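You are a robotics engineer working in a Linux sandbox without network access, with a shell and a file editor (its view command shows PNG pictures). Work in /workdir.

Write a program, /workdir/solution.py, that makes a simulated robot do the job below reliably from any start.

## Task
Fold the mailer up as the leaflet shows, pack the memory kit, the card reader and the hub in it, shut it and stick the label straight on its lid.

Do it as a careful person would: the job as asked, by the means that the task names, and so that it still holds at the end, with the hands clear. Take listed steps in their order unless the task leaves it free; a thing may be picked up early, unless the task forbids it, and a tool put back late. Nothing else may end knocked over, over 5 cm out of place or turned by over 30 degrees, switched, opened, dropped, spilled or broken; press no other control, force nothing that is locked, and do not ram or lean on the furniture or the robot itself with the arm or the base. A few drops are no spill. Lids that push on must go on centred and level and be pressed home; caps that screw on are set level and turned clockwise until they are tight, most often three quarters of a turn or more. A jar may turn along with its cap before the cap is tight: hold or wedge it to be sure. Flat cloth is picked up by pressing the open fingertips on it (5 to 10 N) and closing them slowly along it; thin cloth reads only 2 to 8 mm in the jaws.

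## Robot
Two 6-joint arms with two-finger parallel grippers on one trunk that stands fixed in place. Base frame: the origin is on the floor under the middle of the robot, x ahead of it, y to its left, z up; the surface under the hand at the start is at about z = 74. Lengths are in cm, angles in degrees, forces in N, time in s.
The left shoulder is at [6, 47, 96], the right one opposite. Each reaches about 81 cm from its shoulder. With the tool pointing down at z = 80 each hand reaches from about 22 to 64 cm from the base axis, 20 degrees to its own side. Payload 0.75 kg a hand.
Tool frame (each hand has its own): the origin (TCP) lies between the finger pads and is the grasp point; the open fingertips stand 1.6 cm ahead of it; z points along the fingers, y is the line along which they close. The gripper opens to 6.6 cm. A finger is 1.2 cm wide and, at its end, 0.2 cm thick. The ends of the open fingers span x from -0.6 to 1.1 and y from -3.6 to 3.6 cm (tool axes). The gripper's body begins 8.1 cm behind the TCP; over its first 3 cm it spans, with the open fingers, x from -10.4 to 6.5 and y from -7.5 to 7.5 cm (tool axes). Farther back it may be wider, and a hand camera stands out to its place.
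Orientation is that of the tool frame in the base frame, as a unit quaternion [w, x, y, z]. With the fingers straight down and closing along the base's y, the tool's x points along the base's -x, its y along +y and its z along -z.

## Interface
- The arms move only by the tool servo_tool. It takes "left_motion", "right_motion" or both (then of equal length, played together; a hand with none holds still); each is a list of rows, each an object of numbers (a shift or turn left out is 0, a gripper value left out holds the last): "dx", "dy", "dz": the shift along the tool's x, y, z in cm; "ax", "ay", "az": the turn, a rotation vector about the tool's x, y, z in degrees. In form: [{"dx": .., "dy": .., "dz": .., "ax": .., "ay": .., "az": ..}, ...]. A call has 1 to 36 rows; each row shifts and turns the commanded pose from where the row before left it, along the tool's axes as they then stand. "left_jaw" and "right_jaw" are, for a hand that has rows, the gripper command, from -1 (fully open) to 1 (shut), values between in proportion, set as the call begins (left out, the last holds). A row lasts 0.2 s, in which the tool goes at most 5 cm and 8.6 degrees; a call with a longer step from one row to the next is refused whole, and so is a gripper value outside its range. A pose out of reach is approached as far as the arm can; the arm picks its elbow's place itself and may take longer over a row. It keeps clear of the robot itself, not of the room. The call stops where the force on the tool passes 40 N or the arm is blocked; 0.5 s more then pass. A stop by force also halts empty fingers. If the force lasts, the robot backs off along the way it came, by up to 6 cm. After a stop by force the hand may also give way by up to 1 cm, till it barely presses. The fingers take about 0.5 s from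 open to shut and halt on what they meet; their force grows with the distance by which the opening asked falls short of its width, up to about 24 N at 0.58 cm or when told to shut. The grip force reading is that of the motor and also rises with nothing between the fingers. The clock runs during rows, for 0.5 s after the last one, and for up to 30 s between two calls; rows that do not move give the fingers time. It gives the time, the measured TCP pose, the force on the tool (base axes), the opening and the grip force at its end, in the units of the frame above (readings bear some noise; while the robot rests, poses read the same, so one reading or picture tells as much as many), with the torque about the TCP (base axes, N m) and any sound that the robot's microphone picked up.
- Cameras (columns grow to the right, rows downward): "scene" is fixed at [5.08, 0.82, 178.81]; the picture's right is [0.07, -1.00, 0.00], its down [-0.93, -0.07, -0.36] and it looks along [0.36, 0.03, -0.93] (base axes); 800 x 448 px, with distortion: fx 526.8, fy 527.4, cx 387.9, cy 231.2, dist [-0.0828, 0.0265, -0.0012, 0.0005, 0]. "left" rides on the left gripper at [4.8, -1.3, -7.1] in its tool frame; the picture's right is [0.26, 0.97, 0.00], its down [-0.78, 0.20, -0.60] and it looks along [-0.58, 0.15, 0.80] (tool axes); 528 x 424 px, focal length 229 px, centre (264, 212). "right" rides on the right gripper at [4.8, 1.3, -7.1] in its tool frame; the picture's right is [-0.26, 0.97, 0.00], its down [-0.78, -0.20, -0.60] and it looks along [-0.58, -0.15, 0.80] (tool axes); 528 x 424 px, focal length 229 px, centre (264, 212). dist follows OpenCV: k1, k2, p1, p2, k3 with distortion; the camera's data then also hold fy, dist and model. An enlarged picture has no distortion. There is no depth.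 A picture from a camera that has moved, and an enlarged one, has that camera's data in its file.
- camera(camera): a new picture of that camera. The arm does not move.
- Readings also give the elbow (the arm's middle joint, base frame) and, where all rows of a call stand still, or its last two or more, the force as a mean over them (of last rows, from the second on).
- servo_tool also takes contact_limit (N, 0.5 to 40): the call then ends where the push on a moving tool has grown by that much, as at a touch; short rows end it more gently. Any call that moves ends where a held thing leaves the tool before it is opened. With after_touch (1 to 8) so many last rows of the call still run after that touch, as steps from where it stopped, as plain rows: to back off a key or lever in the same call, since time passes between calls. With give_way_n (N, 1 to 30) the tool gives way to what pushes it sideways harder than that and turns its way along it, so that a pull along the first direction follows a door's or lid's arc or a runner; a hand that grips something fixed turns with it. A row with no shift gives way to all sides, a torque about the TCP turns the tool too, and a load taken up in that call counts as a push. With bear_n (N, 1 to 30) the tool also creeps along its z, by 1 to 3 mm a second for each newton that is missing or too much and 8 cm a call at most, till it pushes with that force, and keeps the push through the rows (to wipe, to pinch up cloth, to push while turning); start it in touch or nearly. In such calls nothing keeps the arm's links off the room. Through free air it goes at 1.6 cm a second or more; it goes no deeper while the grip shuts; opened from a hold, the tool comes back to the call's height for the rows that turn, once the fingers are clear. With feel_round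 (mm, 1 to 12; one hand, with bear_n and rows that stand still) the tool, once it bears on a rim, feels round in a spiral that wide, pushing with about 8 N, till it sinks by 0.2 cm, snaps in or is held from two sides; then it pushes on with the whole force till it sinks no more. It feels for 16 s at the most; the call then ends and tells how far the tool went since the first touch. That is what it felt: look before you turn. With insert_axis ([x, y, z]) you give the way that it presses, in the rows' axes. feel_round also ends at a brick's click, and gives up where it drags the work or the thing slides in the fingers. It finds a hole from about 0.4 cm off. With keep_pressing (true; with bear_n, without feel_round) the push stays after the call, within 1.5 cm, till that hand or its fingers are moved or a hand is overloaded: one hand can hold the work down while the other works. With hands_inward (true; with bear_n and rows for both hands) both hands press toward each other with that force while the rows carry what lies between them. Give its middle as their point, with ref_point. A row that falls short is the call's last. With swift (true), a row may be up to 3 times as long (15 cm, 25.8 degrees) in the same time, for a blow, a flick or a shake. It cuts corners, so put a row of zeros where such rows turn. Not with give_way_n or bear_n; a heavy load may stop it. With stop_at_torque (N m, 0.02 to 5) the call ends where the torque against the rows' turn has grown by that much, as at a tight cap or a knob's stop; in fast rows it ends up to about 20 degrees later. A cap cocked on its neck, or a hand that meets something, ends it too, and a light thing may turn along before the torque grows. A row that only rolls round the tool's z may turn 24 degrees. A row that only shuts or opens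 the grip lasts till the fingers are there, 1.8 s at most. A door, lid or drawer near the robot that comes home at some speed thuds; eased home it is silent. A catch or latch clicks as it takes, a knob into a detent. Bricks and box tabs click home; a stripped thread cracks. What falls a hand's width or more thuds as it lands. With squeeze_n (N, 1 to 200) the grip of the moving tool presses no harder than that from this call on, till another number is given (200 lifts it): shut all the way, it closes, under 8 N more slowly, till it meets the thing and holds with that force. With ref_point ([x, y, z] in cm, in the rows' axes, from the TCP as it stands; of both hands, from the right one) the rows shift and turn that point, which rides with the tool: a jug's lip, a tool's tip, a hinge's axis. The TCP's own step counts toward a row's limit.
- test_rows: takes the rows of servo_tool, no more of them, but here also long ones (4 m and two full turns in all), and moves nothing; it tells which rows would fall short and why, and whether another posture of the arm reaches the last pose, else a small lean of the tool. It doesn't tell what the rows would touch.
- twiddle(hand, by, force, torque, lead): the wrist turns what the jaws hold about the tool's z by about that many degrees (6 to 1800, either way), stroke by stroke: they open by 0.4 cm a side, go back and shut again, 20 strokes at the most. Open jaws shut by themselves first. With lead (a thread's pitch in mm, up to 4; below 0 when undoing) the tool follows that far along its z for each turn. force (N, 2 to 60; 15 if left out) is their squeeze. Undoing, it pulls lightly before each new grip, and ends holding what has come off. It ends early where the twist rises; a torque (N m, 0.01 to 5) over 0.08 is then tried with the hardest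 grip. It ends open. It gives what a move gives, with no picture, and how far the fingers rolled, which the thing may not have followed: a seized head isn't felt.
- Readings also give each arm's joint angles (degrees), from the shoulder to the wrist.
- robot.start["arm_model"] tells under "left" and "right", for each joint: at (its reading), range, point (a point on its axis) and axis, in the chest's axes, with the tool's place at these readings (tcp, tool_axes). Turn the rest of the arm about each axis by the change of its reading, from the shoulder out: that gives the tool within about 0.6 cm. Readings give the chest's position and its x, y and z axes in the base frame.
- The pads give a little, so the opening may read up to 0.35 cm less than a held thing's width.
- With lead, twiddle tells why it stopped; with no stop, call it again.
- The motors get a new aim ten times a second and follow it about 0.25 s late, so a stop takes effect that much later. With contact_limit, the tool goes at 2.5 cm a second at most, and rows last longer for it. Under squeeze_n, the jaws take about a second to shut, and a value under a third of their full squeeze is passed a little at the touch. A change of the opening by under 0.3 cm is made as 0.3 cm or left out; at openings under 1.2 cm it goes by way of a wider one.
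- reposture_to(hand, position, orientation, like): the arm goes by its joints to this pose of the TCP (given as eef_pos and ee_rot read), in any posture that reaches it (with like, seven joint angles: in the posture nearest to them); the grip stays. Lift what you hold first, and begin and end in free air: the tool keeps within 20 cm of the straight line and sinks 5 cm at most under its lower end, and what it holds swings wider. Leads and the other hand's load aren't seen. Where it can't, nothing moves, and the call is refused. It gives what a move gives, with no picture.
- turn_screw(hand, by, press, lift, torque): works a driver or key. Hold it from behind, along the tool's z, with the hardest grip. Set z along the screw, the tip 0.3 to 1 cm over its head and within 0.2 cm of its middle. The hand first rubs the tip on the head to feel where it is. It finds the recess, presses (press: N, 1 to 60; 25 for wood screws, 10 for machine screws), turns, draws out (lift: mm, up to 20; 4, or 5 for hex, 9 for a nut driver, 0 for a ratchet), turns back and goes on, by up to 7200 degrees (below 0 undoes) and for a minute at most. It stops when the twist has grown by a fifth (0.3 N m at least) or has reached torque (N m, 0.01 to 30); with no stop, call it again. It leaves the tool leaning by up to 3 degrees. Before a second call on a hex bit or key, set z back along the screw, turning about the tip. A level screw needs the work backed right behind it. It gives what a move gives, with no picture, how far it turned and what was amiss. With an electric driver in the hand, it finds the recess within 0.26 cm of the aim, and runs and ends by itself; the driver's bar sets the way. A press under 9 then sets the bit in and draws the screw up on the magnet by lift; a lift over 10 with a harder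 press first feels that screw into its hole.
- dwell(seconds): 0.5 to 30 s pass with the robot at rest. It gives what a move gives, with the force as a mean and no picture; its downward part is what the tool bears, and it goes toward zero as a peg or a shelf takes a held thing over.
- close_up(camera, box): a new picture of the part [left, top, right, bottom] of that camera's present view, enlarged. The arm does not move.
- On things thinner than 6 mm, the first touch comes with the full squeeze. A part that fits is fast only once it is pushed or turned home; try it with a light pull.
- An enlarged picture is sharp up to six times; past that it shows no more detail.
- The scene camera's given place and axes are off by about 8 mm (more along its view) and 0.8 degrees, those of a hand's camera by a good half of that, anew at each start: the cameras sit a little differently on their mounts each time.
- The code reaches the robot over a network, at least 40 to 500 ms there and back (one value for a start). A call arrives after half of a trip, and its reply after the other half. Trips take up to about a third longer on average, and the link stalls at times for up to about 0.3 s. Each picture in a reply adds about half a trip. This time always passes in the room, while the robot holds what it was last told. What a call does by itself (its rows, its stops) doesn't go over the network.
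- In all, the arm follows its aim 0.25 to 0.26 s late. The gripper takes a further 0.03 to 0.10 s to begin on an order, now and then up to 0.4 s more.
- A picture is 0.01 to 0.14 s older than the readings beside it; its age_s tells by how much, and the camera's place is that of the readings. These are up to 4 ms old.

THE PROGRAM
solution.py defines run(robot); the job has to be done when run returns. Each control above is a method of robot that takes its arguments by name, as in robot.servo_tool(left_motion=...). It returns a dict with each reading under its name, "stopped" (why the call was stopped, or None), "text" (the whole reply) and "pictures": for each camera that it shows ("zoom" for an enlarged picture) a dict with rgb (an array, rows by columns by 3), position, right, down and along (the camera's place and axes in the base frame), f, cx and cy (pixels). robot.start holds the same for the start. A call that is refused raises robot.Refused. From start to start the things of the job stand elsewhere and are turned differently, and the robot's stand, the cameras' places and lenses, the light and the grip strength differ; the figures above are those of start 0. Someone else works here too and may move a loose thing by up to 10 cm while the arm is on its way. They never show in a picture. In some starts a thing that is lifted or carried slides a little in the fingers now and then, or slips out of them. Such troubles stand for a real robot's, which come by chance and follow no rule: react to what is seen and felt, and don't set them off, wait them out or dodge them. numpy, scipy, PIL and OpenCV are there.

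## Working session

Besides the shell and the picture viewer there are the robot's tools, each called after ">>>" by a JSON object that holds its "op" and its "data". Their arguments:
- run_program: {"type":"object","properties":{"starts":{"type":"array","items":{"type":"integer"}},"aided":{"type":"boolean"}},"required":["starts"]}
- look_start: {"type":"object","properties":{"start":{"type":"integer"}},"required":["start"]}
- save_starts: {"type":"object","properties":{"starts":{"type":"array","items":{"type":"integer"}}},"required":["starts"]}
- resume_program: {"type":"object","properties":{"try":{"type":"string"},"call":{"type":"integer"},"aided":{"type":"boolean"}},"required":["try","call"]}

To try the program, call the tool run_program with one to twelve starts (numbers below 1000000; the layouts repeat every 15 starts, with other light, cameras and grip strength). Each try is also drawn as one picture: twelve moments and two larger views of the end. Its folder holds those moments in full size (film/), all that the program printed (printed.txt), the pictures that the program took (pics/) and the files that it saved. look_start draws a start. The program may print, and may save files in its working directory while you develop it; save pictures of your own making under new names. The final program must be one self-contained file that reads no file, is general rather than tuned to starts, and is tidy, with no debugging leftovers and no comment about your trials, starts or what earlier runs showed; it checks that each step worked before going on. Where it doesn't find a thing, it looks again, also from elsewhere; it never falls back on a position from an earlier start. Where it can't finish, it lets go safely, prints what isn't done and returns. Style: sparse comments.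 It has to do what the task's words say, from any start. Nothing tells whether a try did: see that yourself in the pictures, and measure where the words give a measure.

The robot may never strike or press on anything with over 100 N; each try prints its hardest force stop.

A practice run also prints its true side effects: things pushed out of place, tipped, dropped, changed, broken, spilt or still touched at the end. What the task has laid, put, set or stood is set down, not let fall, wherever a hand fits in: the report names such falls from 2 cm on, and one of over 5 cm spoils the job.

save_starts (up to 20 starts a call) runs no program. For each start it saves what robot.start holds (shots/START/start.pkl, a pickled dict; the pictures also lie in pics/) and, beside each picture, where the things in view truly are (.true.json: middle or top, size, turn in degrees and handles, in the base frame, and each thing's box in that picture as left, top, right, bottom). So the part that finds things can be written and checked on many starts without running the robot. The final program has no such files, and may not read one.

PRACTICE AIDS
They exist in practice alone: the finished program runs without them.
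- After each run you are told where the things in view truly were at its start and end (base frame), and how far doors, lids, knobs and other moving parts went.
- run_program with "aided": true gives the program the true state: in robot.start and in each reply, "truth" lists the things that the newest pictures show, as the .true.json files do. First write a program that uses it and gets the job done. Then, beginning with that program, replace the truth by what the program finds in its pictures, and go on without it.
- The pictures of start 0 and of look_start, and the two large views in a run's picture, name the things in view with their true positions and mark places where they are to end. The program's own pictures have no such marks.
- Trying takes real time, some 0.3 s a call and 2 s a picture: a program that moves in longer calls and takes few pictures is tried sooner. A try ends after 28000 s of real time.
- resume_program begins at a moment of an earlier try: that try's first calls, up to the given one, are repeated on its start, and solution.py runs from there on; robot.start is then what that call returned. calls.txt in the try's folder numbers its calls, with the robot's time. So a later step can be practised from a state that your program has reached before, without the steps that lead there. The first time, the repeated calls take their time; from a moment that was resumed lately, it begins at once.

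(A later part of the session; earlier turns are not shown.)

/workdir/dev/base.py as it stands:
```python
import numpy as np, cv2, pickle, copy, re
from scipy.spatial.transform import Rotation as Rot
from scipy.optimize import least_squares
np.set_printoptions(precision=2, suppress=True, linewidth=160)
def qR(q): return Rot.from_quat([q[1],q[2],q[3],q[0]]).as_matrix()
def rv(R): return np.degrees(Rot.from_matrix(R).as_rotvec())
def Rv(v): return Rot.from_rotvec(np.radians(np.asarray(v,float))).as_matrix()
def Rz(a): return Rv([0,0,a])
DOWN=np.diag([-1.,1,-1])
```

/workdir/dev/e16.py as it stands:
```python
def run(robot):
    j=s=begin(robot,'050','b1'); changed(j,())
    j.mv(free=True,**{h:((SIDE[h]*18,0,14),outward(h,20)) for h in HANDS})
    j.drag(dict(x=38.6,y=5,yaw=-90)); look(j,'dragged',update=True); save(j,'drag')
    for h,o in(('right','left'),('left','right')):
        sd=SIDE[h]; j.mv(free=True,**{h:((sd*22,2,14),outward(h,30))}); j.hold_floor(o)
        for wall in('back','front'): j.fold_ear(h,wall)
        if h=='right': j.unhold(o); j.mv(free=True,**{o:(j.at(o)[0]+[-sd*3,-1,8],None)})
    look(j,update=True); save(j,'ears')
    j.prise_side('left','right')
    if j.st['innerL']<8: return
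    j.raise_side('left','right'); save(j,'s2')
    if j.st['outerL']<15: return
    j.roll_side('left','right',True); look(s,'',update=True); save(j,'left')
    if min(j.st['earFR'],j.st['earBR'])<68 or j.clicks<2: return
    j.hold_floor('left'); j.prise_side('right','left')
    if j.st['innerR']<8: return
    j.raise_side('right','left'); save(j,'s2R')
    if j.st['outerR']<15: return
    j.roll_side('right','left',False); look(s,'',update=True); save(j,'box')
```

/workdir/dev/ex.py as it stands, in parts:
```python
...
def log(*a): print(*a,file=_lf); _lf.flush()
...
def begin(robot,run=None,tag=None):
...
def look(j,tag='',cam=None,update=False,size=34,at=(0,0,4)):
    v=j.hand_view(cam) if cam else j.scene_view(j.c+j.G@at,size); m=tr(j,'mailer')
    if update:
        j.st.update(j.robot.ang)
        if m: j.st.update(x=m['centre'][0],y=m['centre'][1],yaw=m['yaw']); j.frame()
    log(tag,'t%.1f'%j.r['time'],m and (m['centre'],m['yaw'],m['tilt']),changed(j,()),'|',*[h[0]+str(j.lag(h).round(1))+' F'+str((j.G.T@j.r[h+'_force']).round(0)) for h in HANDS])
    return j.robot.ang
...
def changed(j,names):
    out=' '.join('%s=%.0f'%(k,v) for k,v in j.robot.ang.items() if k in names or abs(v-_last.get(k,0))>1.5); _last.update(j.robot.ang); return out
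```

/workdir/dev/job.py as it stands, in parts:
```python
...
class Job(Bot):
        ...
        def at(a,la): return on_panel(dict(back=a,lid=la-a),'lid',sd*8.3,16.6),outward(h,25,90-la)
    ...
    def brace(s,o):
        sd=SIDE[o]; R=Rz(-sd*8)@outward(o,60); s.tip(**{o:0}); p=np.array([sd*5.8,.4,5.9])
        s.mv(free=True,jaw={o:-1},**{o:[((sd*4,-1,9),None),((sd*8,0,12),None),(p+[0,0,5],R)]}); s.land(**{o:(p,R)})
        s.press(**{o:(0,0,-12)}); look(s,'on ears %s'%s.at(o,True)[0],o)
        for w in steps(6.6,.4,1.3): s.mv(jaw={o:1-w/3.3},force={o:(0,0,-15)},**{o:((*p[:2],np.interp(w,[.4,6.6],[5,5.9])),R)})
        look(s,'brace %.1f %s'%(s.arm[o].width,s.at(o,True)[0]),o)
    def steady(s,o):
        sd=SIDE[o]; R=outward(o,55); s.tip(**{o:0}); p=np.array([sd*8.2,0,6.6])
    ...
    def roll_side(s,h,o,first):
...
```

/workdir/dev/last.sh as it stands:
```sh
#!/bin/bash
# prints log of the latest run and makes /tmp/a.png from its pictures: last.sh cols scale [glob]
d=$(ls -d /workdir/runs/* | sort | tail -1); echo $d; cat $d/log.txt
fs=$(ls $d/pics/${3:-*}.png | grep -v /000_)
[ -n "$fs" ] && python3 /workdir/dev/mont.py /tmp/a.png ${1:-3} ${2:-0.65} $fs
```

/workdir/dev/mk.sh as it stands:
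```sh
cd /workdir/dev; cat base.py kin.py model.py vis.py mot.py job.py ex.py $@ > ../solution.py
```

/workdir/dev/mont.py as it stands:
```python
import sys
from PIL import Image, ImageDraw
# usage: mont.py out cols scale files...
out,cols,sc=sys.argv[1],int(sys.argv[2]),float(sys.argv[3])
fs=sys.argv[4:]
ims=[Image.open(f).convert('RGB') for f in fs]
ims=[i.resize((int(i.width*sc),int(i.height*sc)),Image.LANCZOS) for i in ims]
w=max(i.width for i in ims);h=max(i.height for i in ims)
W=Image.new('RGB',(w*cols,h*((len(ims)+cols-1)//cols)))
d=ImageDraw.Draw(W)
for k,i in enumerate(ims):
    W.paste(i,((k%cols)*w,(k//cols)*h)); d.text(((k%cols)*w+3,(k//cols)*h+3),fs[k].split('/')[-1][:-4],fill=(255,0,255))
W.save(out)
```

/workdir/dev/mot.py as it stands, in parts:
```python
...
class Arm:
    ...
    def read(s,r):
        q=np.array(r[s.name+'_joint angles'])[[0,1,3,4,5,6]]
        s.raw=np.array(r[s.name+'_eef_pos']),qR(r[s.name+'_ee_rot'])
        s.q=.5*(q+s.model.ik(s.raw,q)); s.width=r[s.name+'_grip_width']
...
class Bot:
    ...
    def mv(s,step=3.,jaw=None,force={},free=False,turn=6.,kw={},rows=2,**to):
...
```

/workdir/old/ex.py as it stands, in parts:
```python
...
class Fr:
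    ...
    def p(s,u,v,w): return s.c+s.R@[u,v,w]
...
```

```bash
cd /workdir; dev/last.sh 2 0.8 '*zoom' | sed 's/| l.*//; s/t[0-9.]* (\[/([/; s/, 74.1\]/]/' 
```

```text
/workdir/runs/051_start3
find {'x': np.float64(39.0), 'y': np.float64(5.5), 'yaw': np.float64(-89.6)} 391 661
dragged ([38.7, 5.2, 74.2], -90.0, 0) back=87 lid=-30 
== saved drag call 203 t 293.4
ear 90 ([38.8, 5.3], -90.0, 0) earBR=95 lid=-35 
ear 172 ([38.8, 5.3], -90.0, 0) earBR=166 back=82 
rest ([38.8, 5.2], -90.0, 0) earBR=87 back=82 
ear 90 ([38.8, 5.2], -90.0, 0) front=88 earFR=89 
ear 172 ([38.8, 5.2], -90.0, 0) front=68 earFR=172 
rest ([38.8, 5.2], -90.0, 0) front=70 earFR=91 
ear 90 ([38.7, 5.2], -89.0, 0) earBL=103 back=87 
ear 172 ([38.7, 5.2], -89.0, 0) earBL=167 back=72 
rest ([38.7, 5.2], -89.0, 0) earBL=88 back=72 
ear 90 ([38.7, 5.2], -89.0, 0) earFL=103 front=81 
ear 172 ([38.7, 5.2], -89.0, 0) earFL=172 front=61 
rest ([38.7, 5.2], -89.0, 0) earFL=93 front=70 
 ([38.7, 5.2], -89.0, 0)  
== saved ears call 261 t 406.7
touch ([38.7, 5.2], -90.0, 0)  
side 48 [-21.09   0.2    4.52] ([38.8, 5.1], -90.0, 0) innerL=36 topL=8 
rest ([38.8, 5.1], -90.0, 0) innerL=14 topL=-0 
outer 10 ([38.8, 5.1], -90.0, 0) innerL=37 topL=12 outerL=8 
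outer 25 ([38.8, 5.1], -90.0, 0) outerL=24 
outer 70 ([38.8, 5.1], -90.0, 0) innerL=29 topL=8 outerL=73 
rest ([38.8, 5.1], -90.0, 0) innerL=18 topL=1 outerL=34 
== saved s2 call 285 t 443.9
on ears [5.7  0.79 6.34] ([38.8, 5.1, 74.3], -90.0, 1) earBR=92 
brace 0.4 [5.59 0.44 5.  ] ([38.7, 5.0, 74.2], -90.0, 0) topL=-6 front=93 earFR=84 earBR=87 back=91 
 ([38.7, 5.0, 74.2], -90.0, 0)  
== saved braceL call 300 t 464.1
roll 90 [-12.37   0.32   8.48] ([38.7, 5.0], -90.0, 0) innerL=21 topL=4 outerL=69 
roll 122 [-8.5   0.04  8.7 ] ([38.7, 5.0, 74.2], -90.0, 0) innerL=28 topL=10 outerL=90 earBL=90 
roll 145 [-6.9  -0.53  8.22] ([38.7, 5.0], -90.0, 0) innerL=38 topL=31 
roll 157 [-6.66 -0.58  7.78] ([38.7, 5.0], -90.0, 0) innerL=40 topL=37 
roll 169 w 3.4 3.5 ([38.7, 5.0], -90.0, 0) innerL=42 topL=46 
roll 181 w 3.8 3.8 ([38.7, 5.0], -90.0, 0) topL=63 
roll 193 w 3.9 3.8 ([38.7, 5.0], -90.0, 0) innerL=51 topL=65 
roll 205 w 3.7 3.6 ([38.7, 5.0], -90.0, 0) innerL=59 
roll 218 w 3.4 3.3 ([38.7, 5.0], -90.0, 0) innerL=67 topL=71 
roll 229 w 3.5 3.4 ([38.7, 5.0], -90.0, 0) innerL=70 topL=73 
roll 240 w 3.4 3.5 ([38.7, 4.9], -90.0, 0) innerL=78 topL=70 
roll 250 w 2.6 2.7 ([38.8, 4.5], -90.0, 0) innerL=89 topL=72 earFR=90 earBR=91 
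roll 260 w 1.9 2.0 ([38.9, 4.5, 74.2], -91.0, 0) innerL=98 
  !! 329 502.6 ['stopped in row 4 (left hand): the held thing left the tool; the commanded pose is now the measured one']
  !! 330 503.2 ['stopped in row 1 (left hand): the held thing left the tool; the commanded pose is now the measured one']
roll 270 w 1.1 1.0 ([38.9, 4.6, 74.3], -91.0, 1) innerL=113 topL=67 earFL=90 earBR=89 
up 1.20 ([38.8, 4.9], -91.0, 0) innerL=120 topL=56 earFR=82 earBR=83 
down 0.81 ([38.8, 5.1], -91.0, 0) innerL=118 topL=61 earFR=80 earBR=80 
up 1.17 ([38.8, 5.1, 74.2], -91.0, 0) innerL=123 topL=52 
down 0.81 ([38.8, 5.1], -90.0, 0) innerL=120 topL=60 earBR=79 
up 1.31 ([38.8, 5.4, 74.2], -91.0, 0) innerL=124 topL=50 earFR=77 earBR=74 
down 0.81 ([38.8, 5.5], -91.0, 0) innerL=120 topL=60 earBR=72 
done ([38.9, 5.5], -91.0, 0) innerL=72 topL=41 outerL=52 earBL=88 front=88 lid=-32 
 ([38.9, 5.5], -91.0, 0)  
 ([38.9, 5.5], -91.0, 0)  
== saved left call 354 t 528.2
```

```bash
cd /workdir
python3 - <<'E'
s=open('dev/job.py').read()
s=s.replace("        look(s,'brace %.1f %s'%(s.arm[o].width,s.at(o,True)[0]),o)\n","        look(s,'brace %.1f %s'%(s.arm[o].width,s.at(o,True)[0]),o); s.mv(rows=3,jaw={o:1-1.6/3.3},force={o:(0,0,-12)},**{o:((*p[:2],5.3),R)}); look(s,'back off %.1f'%s.arm[o].width,o)\n")
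open('dev/job.py','w').write(s)
s=open('dev/e16.py').read()
a=s.index("    j=s=begin"); b=s.index("    j.roll_side('left'")
open('dev/e16.py','w').write(s[:a]+"    j=s=begin(robot,'051','s2'); changed(j,())\n"+s[b:])
E
sh dev/mk.sh e16.py; cat > dev/l.sh <<'E'
d=$(ls -d /workdir/runs/* | sort | tail -1); sed 's/| l.*//; s/t[0-9.]* (\[/([/; s/, 74.1\]/]/; s/np.float64//g; s/(the readings are from.*//' $d/log.txt
E
```

```text
(no output)
```

>>> {"op": "resume_program", "data": {"try": "runs/051_start3", "call": 285, "aided": true}}

```text
start 3: the program ran to its end; ended at 555 s after 83 calls; force stops 0; side effects: post mailer is still touched; picture: runs/052_start3/film.png
truly, at the start (base frame, cm): mailer middle [35.4, 11.3, 74.1], turned -87.0 degrees; memory kit middle [45.4, 42.0, 75.2], turned 82.0 degrees; mailer inside top [35.8, 11.3, 74.3], turned -87.0 degrees; card reader middle [52.9, 40.9, 75.2], turned 82.0 degrees; hub middle [60.5, 39.9, 75.2], turned 82.0 degrees; label middle [32.9, -32.3, 81.5], turned -95.0 degrees; mailer right outer wall middle [35.9, -1.3, 74.1], turned to -0.0 degrees (shut 90.0, open 0.0); mailer right wall top middle [36.1, -4.8, 74.1], turned to 0.0 degrees (shut 90.0, open 0.0); mailer right inner wall middle [36.2, -8.4, 74.1], turned to 0.0 degrees (shut 90.0, open 0.0); mailer right front ear middle [27.4, -0.4, 74.1], turned to -0.0 degrees (shut 90.0, open 0.0); mailer right back ear middle [44.4, 0.3, 74.1], turned to 0.0 degrees (shut 90.0, open 0.0); mailer left inner wall middle [34.5, 31.0, 74.1], turned to 0.0 degrees (shut 90.0, open 0.0); mailer left wall top middle [34.6, 27.5, 74.1], turned to 0.0 degrees (shut 90.0, open 0.0); order tray middle [52.9, 40.9, 74.4], turned 82.0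 degrees; mailer left back ear middle [43.3, 23.1, 74.1], turned to 0.0 degrees (shut 90.0, open 0.0); mailer front wall middle [26.7, 10.9, 74.1], turned to 0.0 degrees (shut 90.0, open 0.0)
truly, at the end (base frame, cm): mailer middle [38.7, 5.6, 74.1], turned -90.0 degrees; memory kit middle [45.4, 42.0, 75.2], turned 82.0 degrees; mailer inside top [39.1, 5.6, 74.3], turned -90.0 degrees; card reader middle [52.9, 40.9, 75.2], turned 82.0 degrees; hub middle [60.5, 39.9, 75.2], turned 82.0 degrees; label middle [32.9, -32.3, 81.5], turned -95.0 degrees; mailer front wall middle [33.2, 5.6, 77.4], turned to 88.3 degrees (shut 90.0, open 0.0); mailer left inner wall middle [38.8, 14.2, 77.6], turned to 99.3 degrees (shut 90.0, open 0.0); mailer left front ear middle [35.7, 14.6, 77.3], turned to 89.5 degrees (shut 90.0, open 0.0); mailer left outer wall middle [38.8, 14.9, 77.4], turned to 89.6 degrees (shut 90.0, open 0.0); mailer back wall middle [44.2, 5.6, 77.4], turned to 88.0 degrees (shut 90.0, open 0.0); mailer left back ear middle [41.9, 14.6, 77.3], turned to 89.5 degrees (shut 90.0, open 0.0); mailer right inner wall middle [38.7, -14.1, 74.2], turned to 0.4 degrees (shut 90.0, open 0.0); mailer left wall top middle [38.8, 14.6, 80.7], turned to 79.9 degrees (shut 90.0, open 0.0); mailer right wall top middle [38.7, -10.6, 74.2], turned to -0.8 degrees (shut 90.0, open 0.0); mailer right outer wall middle [38.7, -7.0, 74.2], turned to 0.7 degrees (shut 90.0, open 0.0)
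truly, parts that move: mailer right outer wall turns from 90 (shut) to 0 (open) degrees: -0 at the start, -0 to 1.6 on the way, 0.7 at the end; mailer right wall top turns from 90 (shut) to 0 (open) degrees: 0 at the start, -0.8 to 0.2 on the way, -0.8 at the end; mailer right inner wall turns from 90 (shut) to 0 (open) degrees: 0 at the start, 0 to 0.4 on the way, 0.4 at the end; mailer right front ear turns from 90 (shut) to 0 (open) degrees: -0 at the start, -12.9 to 172 on the way, 71.1 at the end; mailer right back ear turns from 90 (shut) to 0 (open) degrees: 0 at the start, -57.9 to 165.6 on the way, 68.2 at the end; mailer left inner wall turns from 90 (shut) to 0 (open) degrees: 0 at the start, 0 to 114.2 on the way, 99.3 at the end; mailer left wall top turns from 90 (shut) to 0 (open) degrees: 0 at the start, -0.3 to 98.6 on the way, 79.9 at the end; mailer left back ear turns from 90 (shut) to 0 (open) degrees: 0 at the start, -47.1 to 167 on the way, 89.5 at the end
```

```bash
cd /workdir; sh dev/l.sh
```

```text
on ears [5.63 0.69 6.31] ([38.8, 5.1, 74.2], -90.0, 1) earBR=94 
brace 0.5 [5.59 0.46 5.02] ([38.7, 5.1, 74.2], -90.0, 0) topL=-4 front=93 earFR=82 earBR=87 back=91 
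back off 1.6 ([38.7, 5.1, 74.4], -90.0, 1) topL=1 front=87 back=86 
 ([38.7, 5.1, 74.4], -90.0, 1)  
== saved braceL call 302 t 465.8
roll 90 [-12.35   0.21   8.67] ([38.7, 5.1, 74.2], -90.0, 0) innerL=20 outerL=69 earFR=80 earBR=83 
roll 122 [-8.43 -0.09  8.62] ([38.7, 5.0, 74.2], -90.0, 0) innerL=29 topL=10 outerL=90 earBL=91 
roll 145 [-6.76 -0.54  8.09] ([38.7, 5.0], -89.0, 0) innerL=36 topL=34 
roll 157 [-6.58 -0.53  7.78] ([38.7, 5.0], -89.0, 0) innerL=39 topL=38 earBL=90 
roll 169 w 3.4 3.5 ([38.7, 5.0], -89.0, 0) innerL=41 topL=47 earBL=92 
roll 181 w 3.8 3.8 ([38.7, 5.0], -89.0, 0) topL=67 
roll 193 w 3.9 3.8 ([38.7, 5.0], -89.0, 0) innerL=39 topL=81 earBL=90 
roll 205 w 3.7 3.8 ([38.7, 5.0], -89.0, 0) innerL=36 topL=88 
roll 218 w 3.4 3.4 ([38.7, 5.0], -89.0, 0) topL=98 
roll 229 w 3.5 3.4 ([38.7, 5.0], -89.0, 0) innerL=42 
roll 240 w 3.4 3.4 ([38.7, 5.0], -89.0, 0) innerL=49 
roll 250 w 2.6 2.8 ([38.7, 4.7], -90.0, 0) innerL=58 
roll 260 w 1.9 2.0 ([38.7, 4.7, 74.2], -90.0, 0) innerL=71 topL=92 earFL=89 
roll 270 w 1.1 1.7 ([38.7, 4.7, 74.2], -90.0, 0) innerL=86 topL=82 
up 1.22 ([38.6, 5.1, 74.2], -90.0, 0) innerL=108 topL=68 earFR=75 earBR=75 
down 0.94 ([38.6, 5.3], -91.0, 0) earFR=72 earBR=71 
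up 1.20 ([38.6, 5.4, 74.2], -90.0, 0) innerL=114 topL=62 earBR=69 
  !! 340 512.3 ['heard: click, click']
down 0.85 ([38.6, 5.5], -90.0, 0) innerL=100 topL=80 earBR=65 
done ([38.7, 5.6], -90.0, 0) earFR=71 earBR=68 lid=-32 
 ([38.7, 5.6], -90.0, 0)  
 ([38.7, 5.6], -90.0, 0)  
== saved left call 350 t 524.4
touch ([38.7, 5.6], -90.0, 0)  
side 51 [18.48 -0.97  4.33] ([38.7, 5.6], -90.0, 0)  
rest ([38.7, 5.6], -90.0, 0)  
```

```bash
cd /workdir; tail -4 runs/052_start3/log.txt; ls runs/052_start3/pics/*right.png | tail -3; python3 dev/mont.py /tmp/a.png 3 0.7 $(ls runs/052_start3/pics/*right.png | tail -3)
```

```text
== saved left call 350 t 524.4
touch t546.6 ([38.7, 5.6, 74.1], -90.0, 0)  | l[ 0.1 -0.1 -0. ] F[-4.  1. 21.] r[ 0.2 -0.1  0.1] F[18. -8.  4.]
side 51 [18.48 -0.97  4.33] t553.0 ([38.7, 5.6, 74.1], -90.0, 0)  | l[ 0.1 -0.  -0. ] F[-4.  1. 19.] r[-1.7 -1.   0. ] F[ 5. -5.  0.]
rest t554.7 ([38.7, 5.6, 74.1], -90.0, 0)  | l[ 0.1 -0.  -0. ] F[ 3.  2. 22.] r[-0.   0.1 -0.2] F[-6.  6. -3.]
runs/052_start3/pics/411_right.png
runs/052_start3/pics/415_right.png
runs/052_start3/pics/417_right.png
```

View /tmp/a.png

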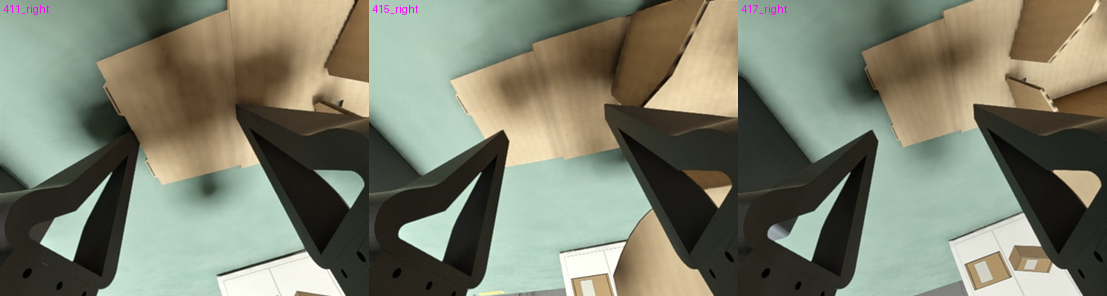

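```bash
cd /workdir; ls dev runs | head -120; wc -l dev/*.py
```

```text
dev:
base.py
dbg.py
e1.py
e10.py
e11.py
e12.py
e13.py
e14.py
e15.py
e16.py
e2.py
e3.py
e4.py
e5.py
e6.py
e7.py
e8.py
e9.py
ex.py
job.py
job_042.py
kin.py
l.sh
last.sh
lay.py
mk.sh
model.py
mont.py
mot.py
plan.py
rect.py
vis.py

runs:
002_start1
003_start0
004_start0
005_start2
006_start3
007_start3
008_start3
009_start3
010_start3
011_start3
012_start3
013_start7
014_start3
015_start3
016_start3
017_start0
018_start3
019_start3
020_start3
021_start3
022_start3
023_start3
024_start3
025_start3
026_start3
027_start3
028_start3
029_start3
030_start3
031_start3
032_start3
033_start3
034_start3
035_start3
036_start3
037_start3
038_start3
039_start3
040_start3
041_start3
042_start3
043_start3
044_start3
045_start3
046_start3
047_start3
048_start3
049_start3
050_start3
051_start3
052_start3
    9 dev/base.py
   12 dev/dbg.py
   31 dev/e1.py
   18 dev/e10.py
   11 dev/e11.py
    3 dev/e12.py
    7 dev/e13.py
    8 dev/e14.py
    8 dev/e15.py
    9 dev/e16.py
   19 dev/e2.py
   13 dev/e3.py
   14 dev/e4.py
   18 dev/e5.py
   24 dev/e6.py
    2 dev/e7.py
   26 dev/e8.py
   26 dev/e9.py
   61 dev/ex.py
  180 dev/job.py
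  176 dev/job_042.py
   29 dev/kin.py
   24 dev/lay.py
   49 dev/model.py
   13 dev/mont.py
  102 dev/mot.py
   24 dev/plan.py
   10 dev/rect.py
  130 dev/vis.py
 1056 total
```

```bash
cd /workdir; cat dev/base.py dev/kin.py dev/model.py
```

```text
import numpy as np, cv2, pickle, copy, re
from scipy.spatial.transform import Rotation as Rot
from scipy.optimize import least_squares
np.set_printoptions(precision=2, suppress=True, linewidth=160)
def qR(q): return Rot.from_quat([q[1],q[2],q[3],q[0]]).as_matrix()
def rv(R): return np.degrees(Rot.from_matrix(R).as_rotvec())
def Rv(v): return Rot.from_rotvec(np.radians(np.asarray(v,float))).as_matrix()
def Rz(a): return Rv([0,0,a])
DOWN=np.diag([-1.,1,-1])
class Chain:
    """Forward and inverse kinematics of one arm, joint angles in degrees."""
    def __init__(s, model, chest):
        keep=[0,1,3,4,5,6]
        s.at=np.array(model['at'])[keep]; s.range=np.array(model['range'])[keep]
        s.point=np.array(model['point'])[keep]+chest
        s.axis=np.array(model['axis'])[keep]; s.axis/=np.linalg.norm(s.axis,axis=1)[:,None]
        s.tcp=np.array(model['tcp'])+chest
        u,_,vt=np.linalg.svd(np.array(model['tool_axes']).T); s.R=u@vt
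    def frames(s,q):
        R=np.eye(3); t=np.zeros(3); pts=[]; axs=[]
        for a,p,d in zip(s.axis,s.point,np.radians(q-s.at)):
            pts.append(R@p+t); axs.append(R@a)
            S=cv2.Rodrigues(a*d)[0]; t=t+R@(p-S@p); R=R@S
        return R@s.tcp+t,R@s.R,np.array(pts),np.array(axs)
    def fk(s,q): return s.frames(q)[:2]
    def jac(s,q):
        p,R,pts,axs=s.frames(q)
        return np.vstack([np.cross(axs,p-pts).T*np.pi/180,axs.T])
    def ik(s,pose,q):
        q=np.array(q,float)
        for _ in range(30):
            p,R,pts,axs=s.frames(q)
            e=np.r_[pose[0]-p,rv(pose[1]@R.T)]
            if np.abs(e).max()<1e-3: break
            J=np.vstack([np.cross(axs,p-pts).T*np.pi/180,axs.T])
            d=np.linalg.solve(J.T@J+1e-5*np.eye(6),J.T@e)
            q=np.clip(q+d*min(1,20/np.abs(d).max()),s.range[:,0]+2,s.range[:,1]-2)
        return q
def _half(side):
    m=lambda P:[(side*u,v) for u,v in P]; n='R' if side>0 else 'L'; ax=(0,-side,0)
    ear=[(8.99,5.75),(13.4,5.75),(13.87,6.2),(13.87,10.15),(11.3,11.55),(8.99,11.55)]
    return {'outer'+n:('floor',(side*9.33,0),ax,m([(9.33,-5.52),(15.84,-5.52),(15.84,5.52),(9.33,5.52)])),
            'top'+n:('outer'+n,(side*15.84,0),ax,m([(15.84,-5.2),(16.5,-5.1),(16.5,5.1),(15.84,5.2)])),
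            'inner'+n:('top'+n,(side*16.5,0),ax,m([(16.5,-5.1),(22.7,-4.82),(22.7,4.82),(16.5,5.1)])),
            'earF'+n:('front',(side*8.99,0),ax,m([(u,-v) for u,v in ear])),
            'earB'+n:('back',(side*8.99,0),ax,m(ear)),
            'wing'+n:('lid',(side*8.14,0),ax,m([(8.14,12.1),(9.3,12.4),(10.4,12.9),(11.4,13.65),(12.3,14.6),(13.72,16.7),(13.72,19.75),(8.14,21.7)]))}
def _rect(u,v0,v1): return [(-u,v0),(u,v0),(u,v1),(-u,v1)]
PANELS={'floor':(None,(0,0),(1,0,0),_rect(9.33,-5.41,5.41)),
        'front':('floor',(0,-5.41),(-1,0,0),_rect(8.99,-11.8,-5.41)),
        'back':('floor',(0,5.41),(1,0,0),_rect(8.99,5.41,11.87)),
        'lid':('back',(0,11.87),(1,0,0),_rect(8.17,11.87,22.25)),
        'flap':('lid',(0,22.25),(1,0,0),[(-7.68,22.25),(7.68,22.25),(7.68,26.2),(7.1,27.6),(5.7,28.2),(-5.7,28.2),(-7.1,27.6),(-7.68,26.2)]),
        **_half(1),**_half(-1)}
def panel_frames(ang):
    T={None:(np.eye(3),np.zeros(3))}
    for n,(par,h,ax,_) in PANELS.items():
        R,t=T[par]; S=cv2.Rodrigues(np.array(ax,float)*np.radians(ang.get(n,0)))[0]; h=np.array([*h,.15])
        T[n]=R@S,t+R@(h-S@h)
    return T
def on_panel(ang,n,u,v,w=.15):
    R,t=panel_frames(ang)[n]; return R@[u,v,w]+t
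def _hull(a,b,step=.8):
    n=lambda d:np.linspace(0,1,int(d/step)+2)
    out=[]
    for t in n(abs(a[4]-b[4])):
        x0,x1,y0,y1,z=np.array(a)*(1-t)+np.array(b)*t
        out+=[(x0+(x1-x0)*i,y0+(y1-y0)*j,z) for i in n(x1-x0) for j in n(y1-y0) if t in(0,1) or i in(0,1) or j in (0,1)]
    return np.array(out)
def hand_parts(h,width):
    o=width/2; cy=-1.4 if h=='left' else 1.4
    f=np.vstack([_hull((-.6,.6,o,o+.2,1.6),(-2.5,2.5,o+.3,o+2.7,-4.7),.5),_hull((-2.5,2.5,o+.3,o+2.7,-4.7),(-1.8,1.8,o+.3,o+2.4,-8.1))])
    return {'f+':f,'f-':f*[1,-1,1],'rail':_hull((-2.2,2.2,-7.5,7.5,-8.1),(-3,3,-7.5,7.5,-11)),
            'cam':_hull((4.2,6.5,cy-1.2,cy+1.2,-6.6),(3,6.5,cy-1.2,cy+1.2,-9.2)),
            'mount':_hull((-9,-6,-2.2,2.2,-9.5),(-10.5,-2,-2.2,2.2,-14)),'wrist':_hull((-2.5,2.5,-2.5,2.5,-11),(-3,3,-3,3,-21),1.2)}
def panel_distance(P,ang):
    out={}; T=panel_frames(ang)
    for n,(_,_,_,poly) in PANELS.items():
        R,t=T[n]; Q=(P-t)@R; A=np.array(poly,float); E=np.roll(A,-1,0)-A
        D=Q[:,None,:2]-A; k=np.clip((D*E).sum(2)/(E*E).sum(1),0,1); d=np.linalg.norm(D-k[...,None]*E,axis=2).min(1)
        c=D[...,0]*E[:,1]-D[...,1]*E[:,0]; d[(c>0).all(1)|(c<0).all(1)]=0
        out[n]=np.hypot(d,Q[:,2]-.15).min()-.15
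    return out
def ori(az,tu=0,tv=0):
    # fingers down, hand camera toward azimuth az, top leaning to +u by tu and to +v by tv
    return Rv([-tv,0,0])@Rv([0,tu,0])@Rz(az+180)@DOWN
def cs(a): return np.cos(np.radians(a)),np.sin(np.radians(a))
```

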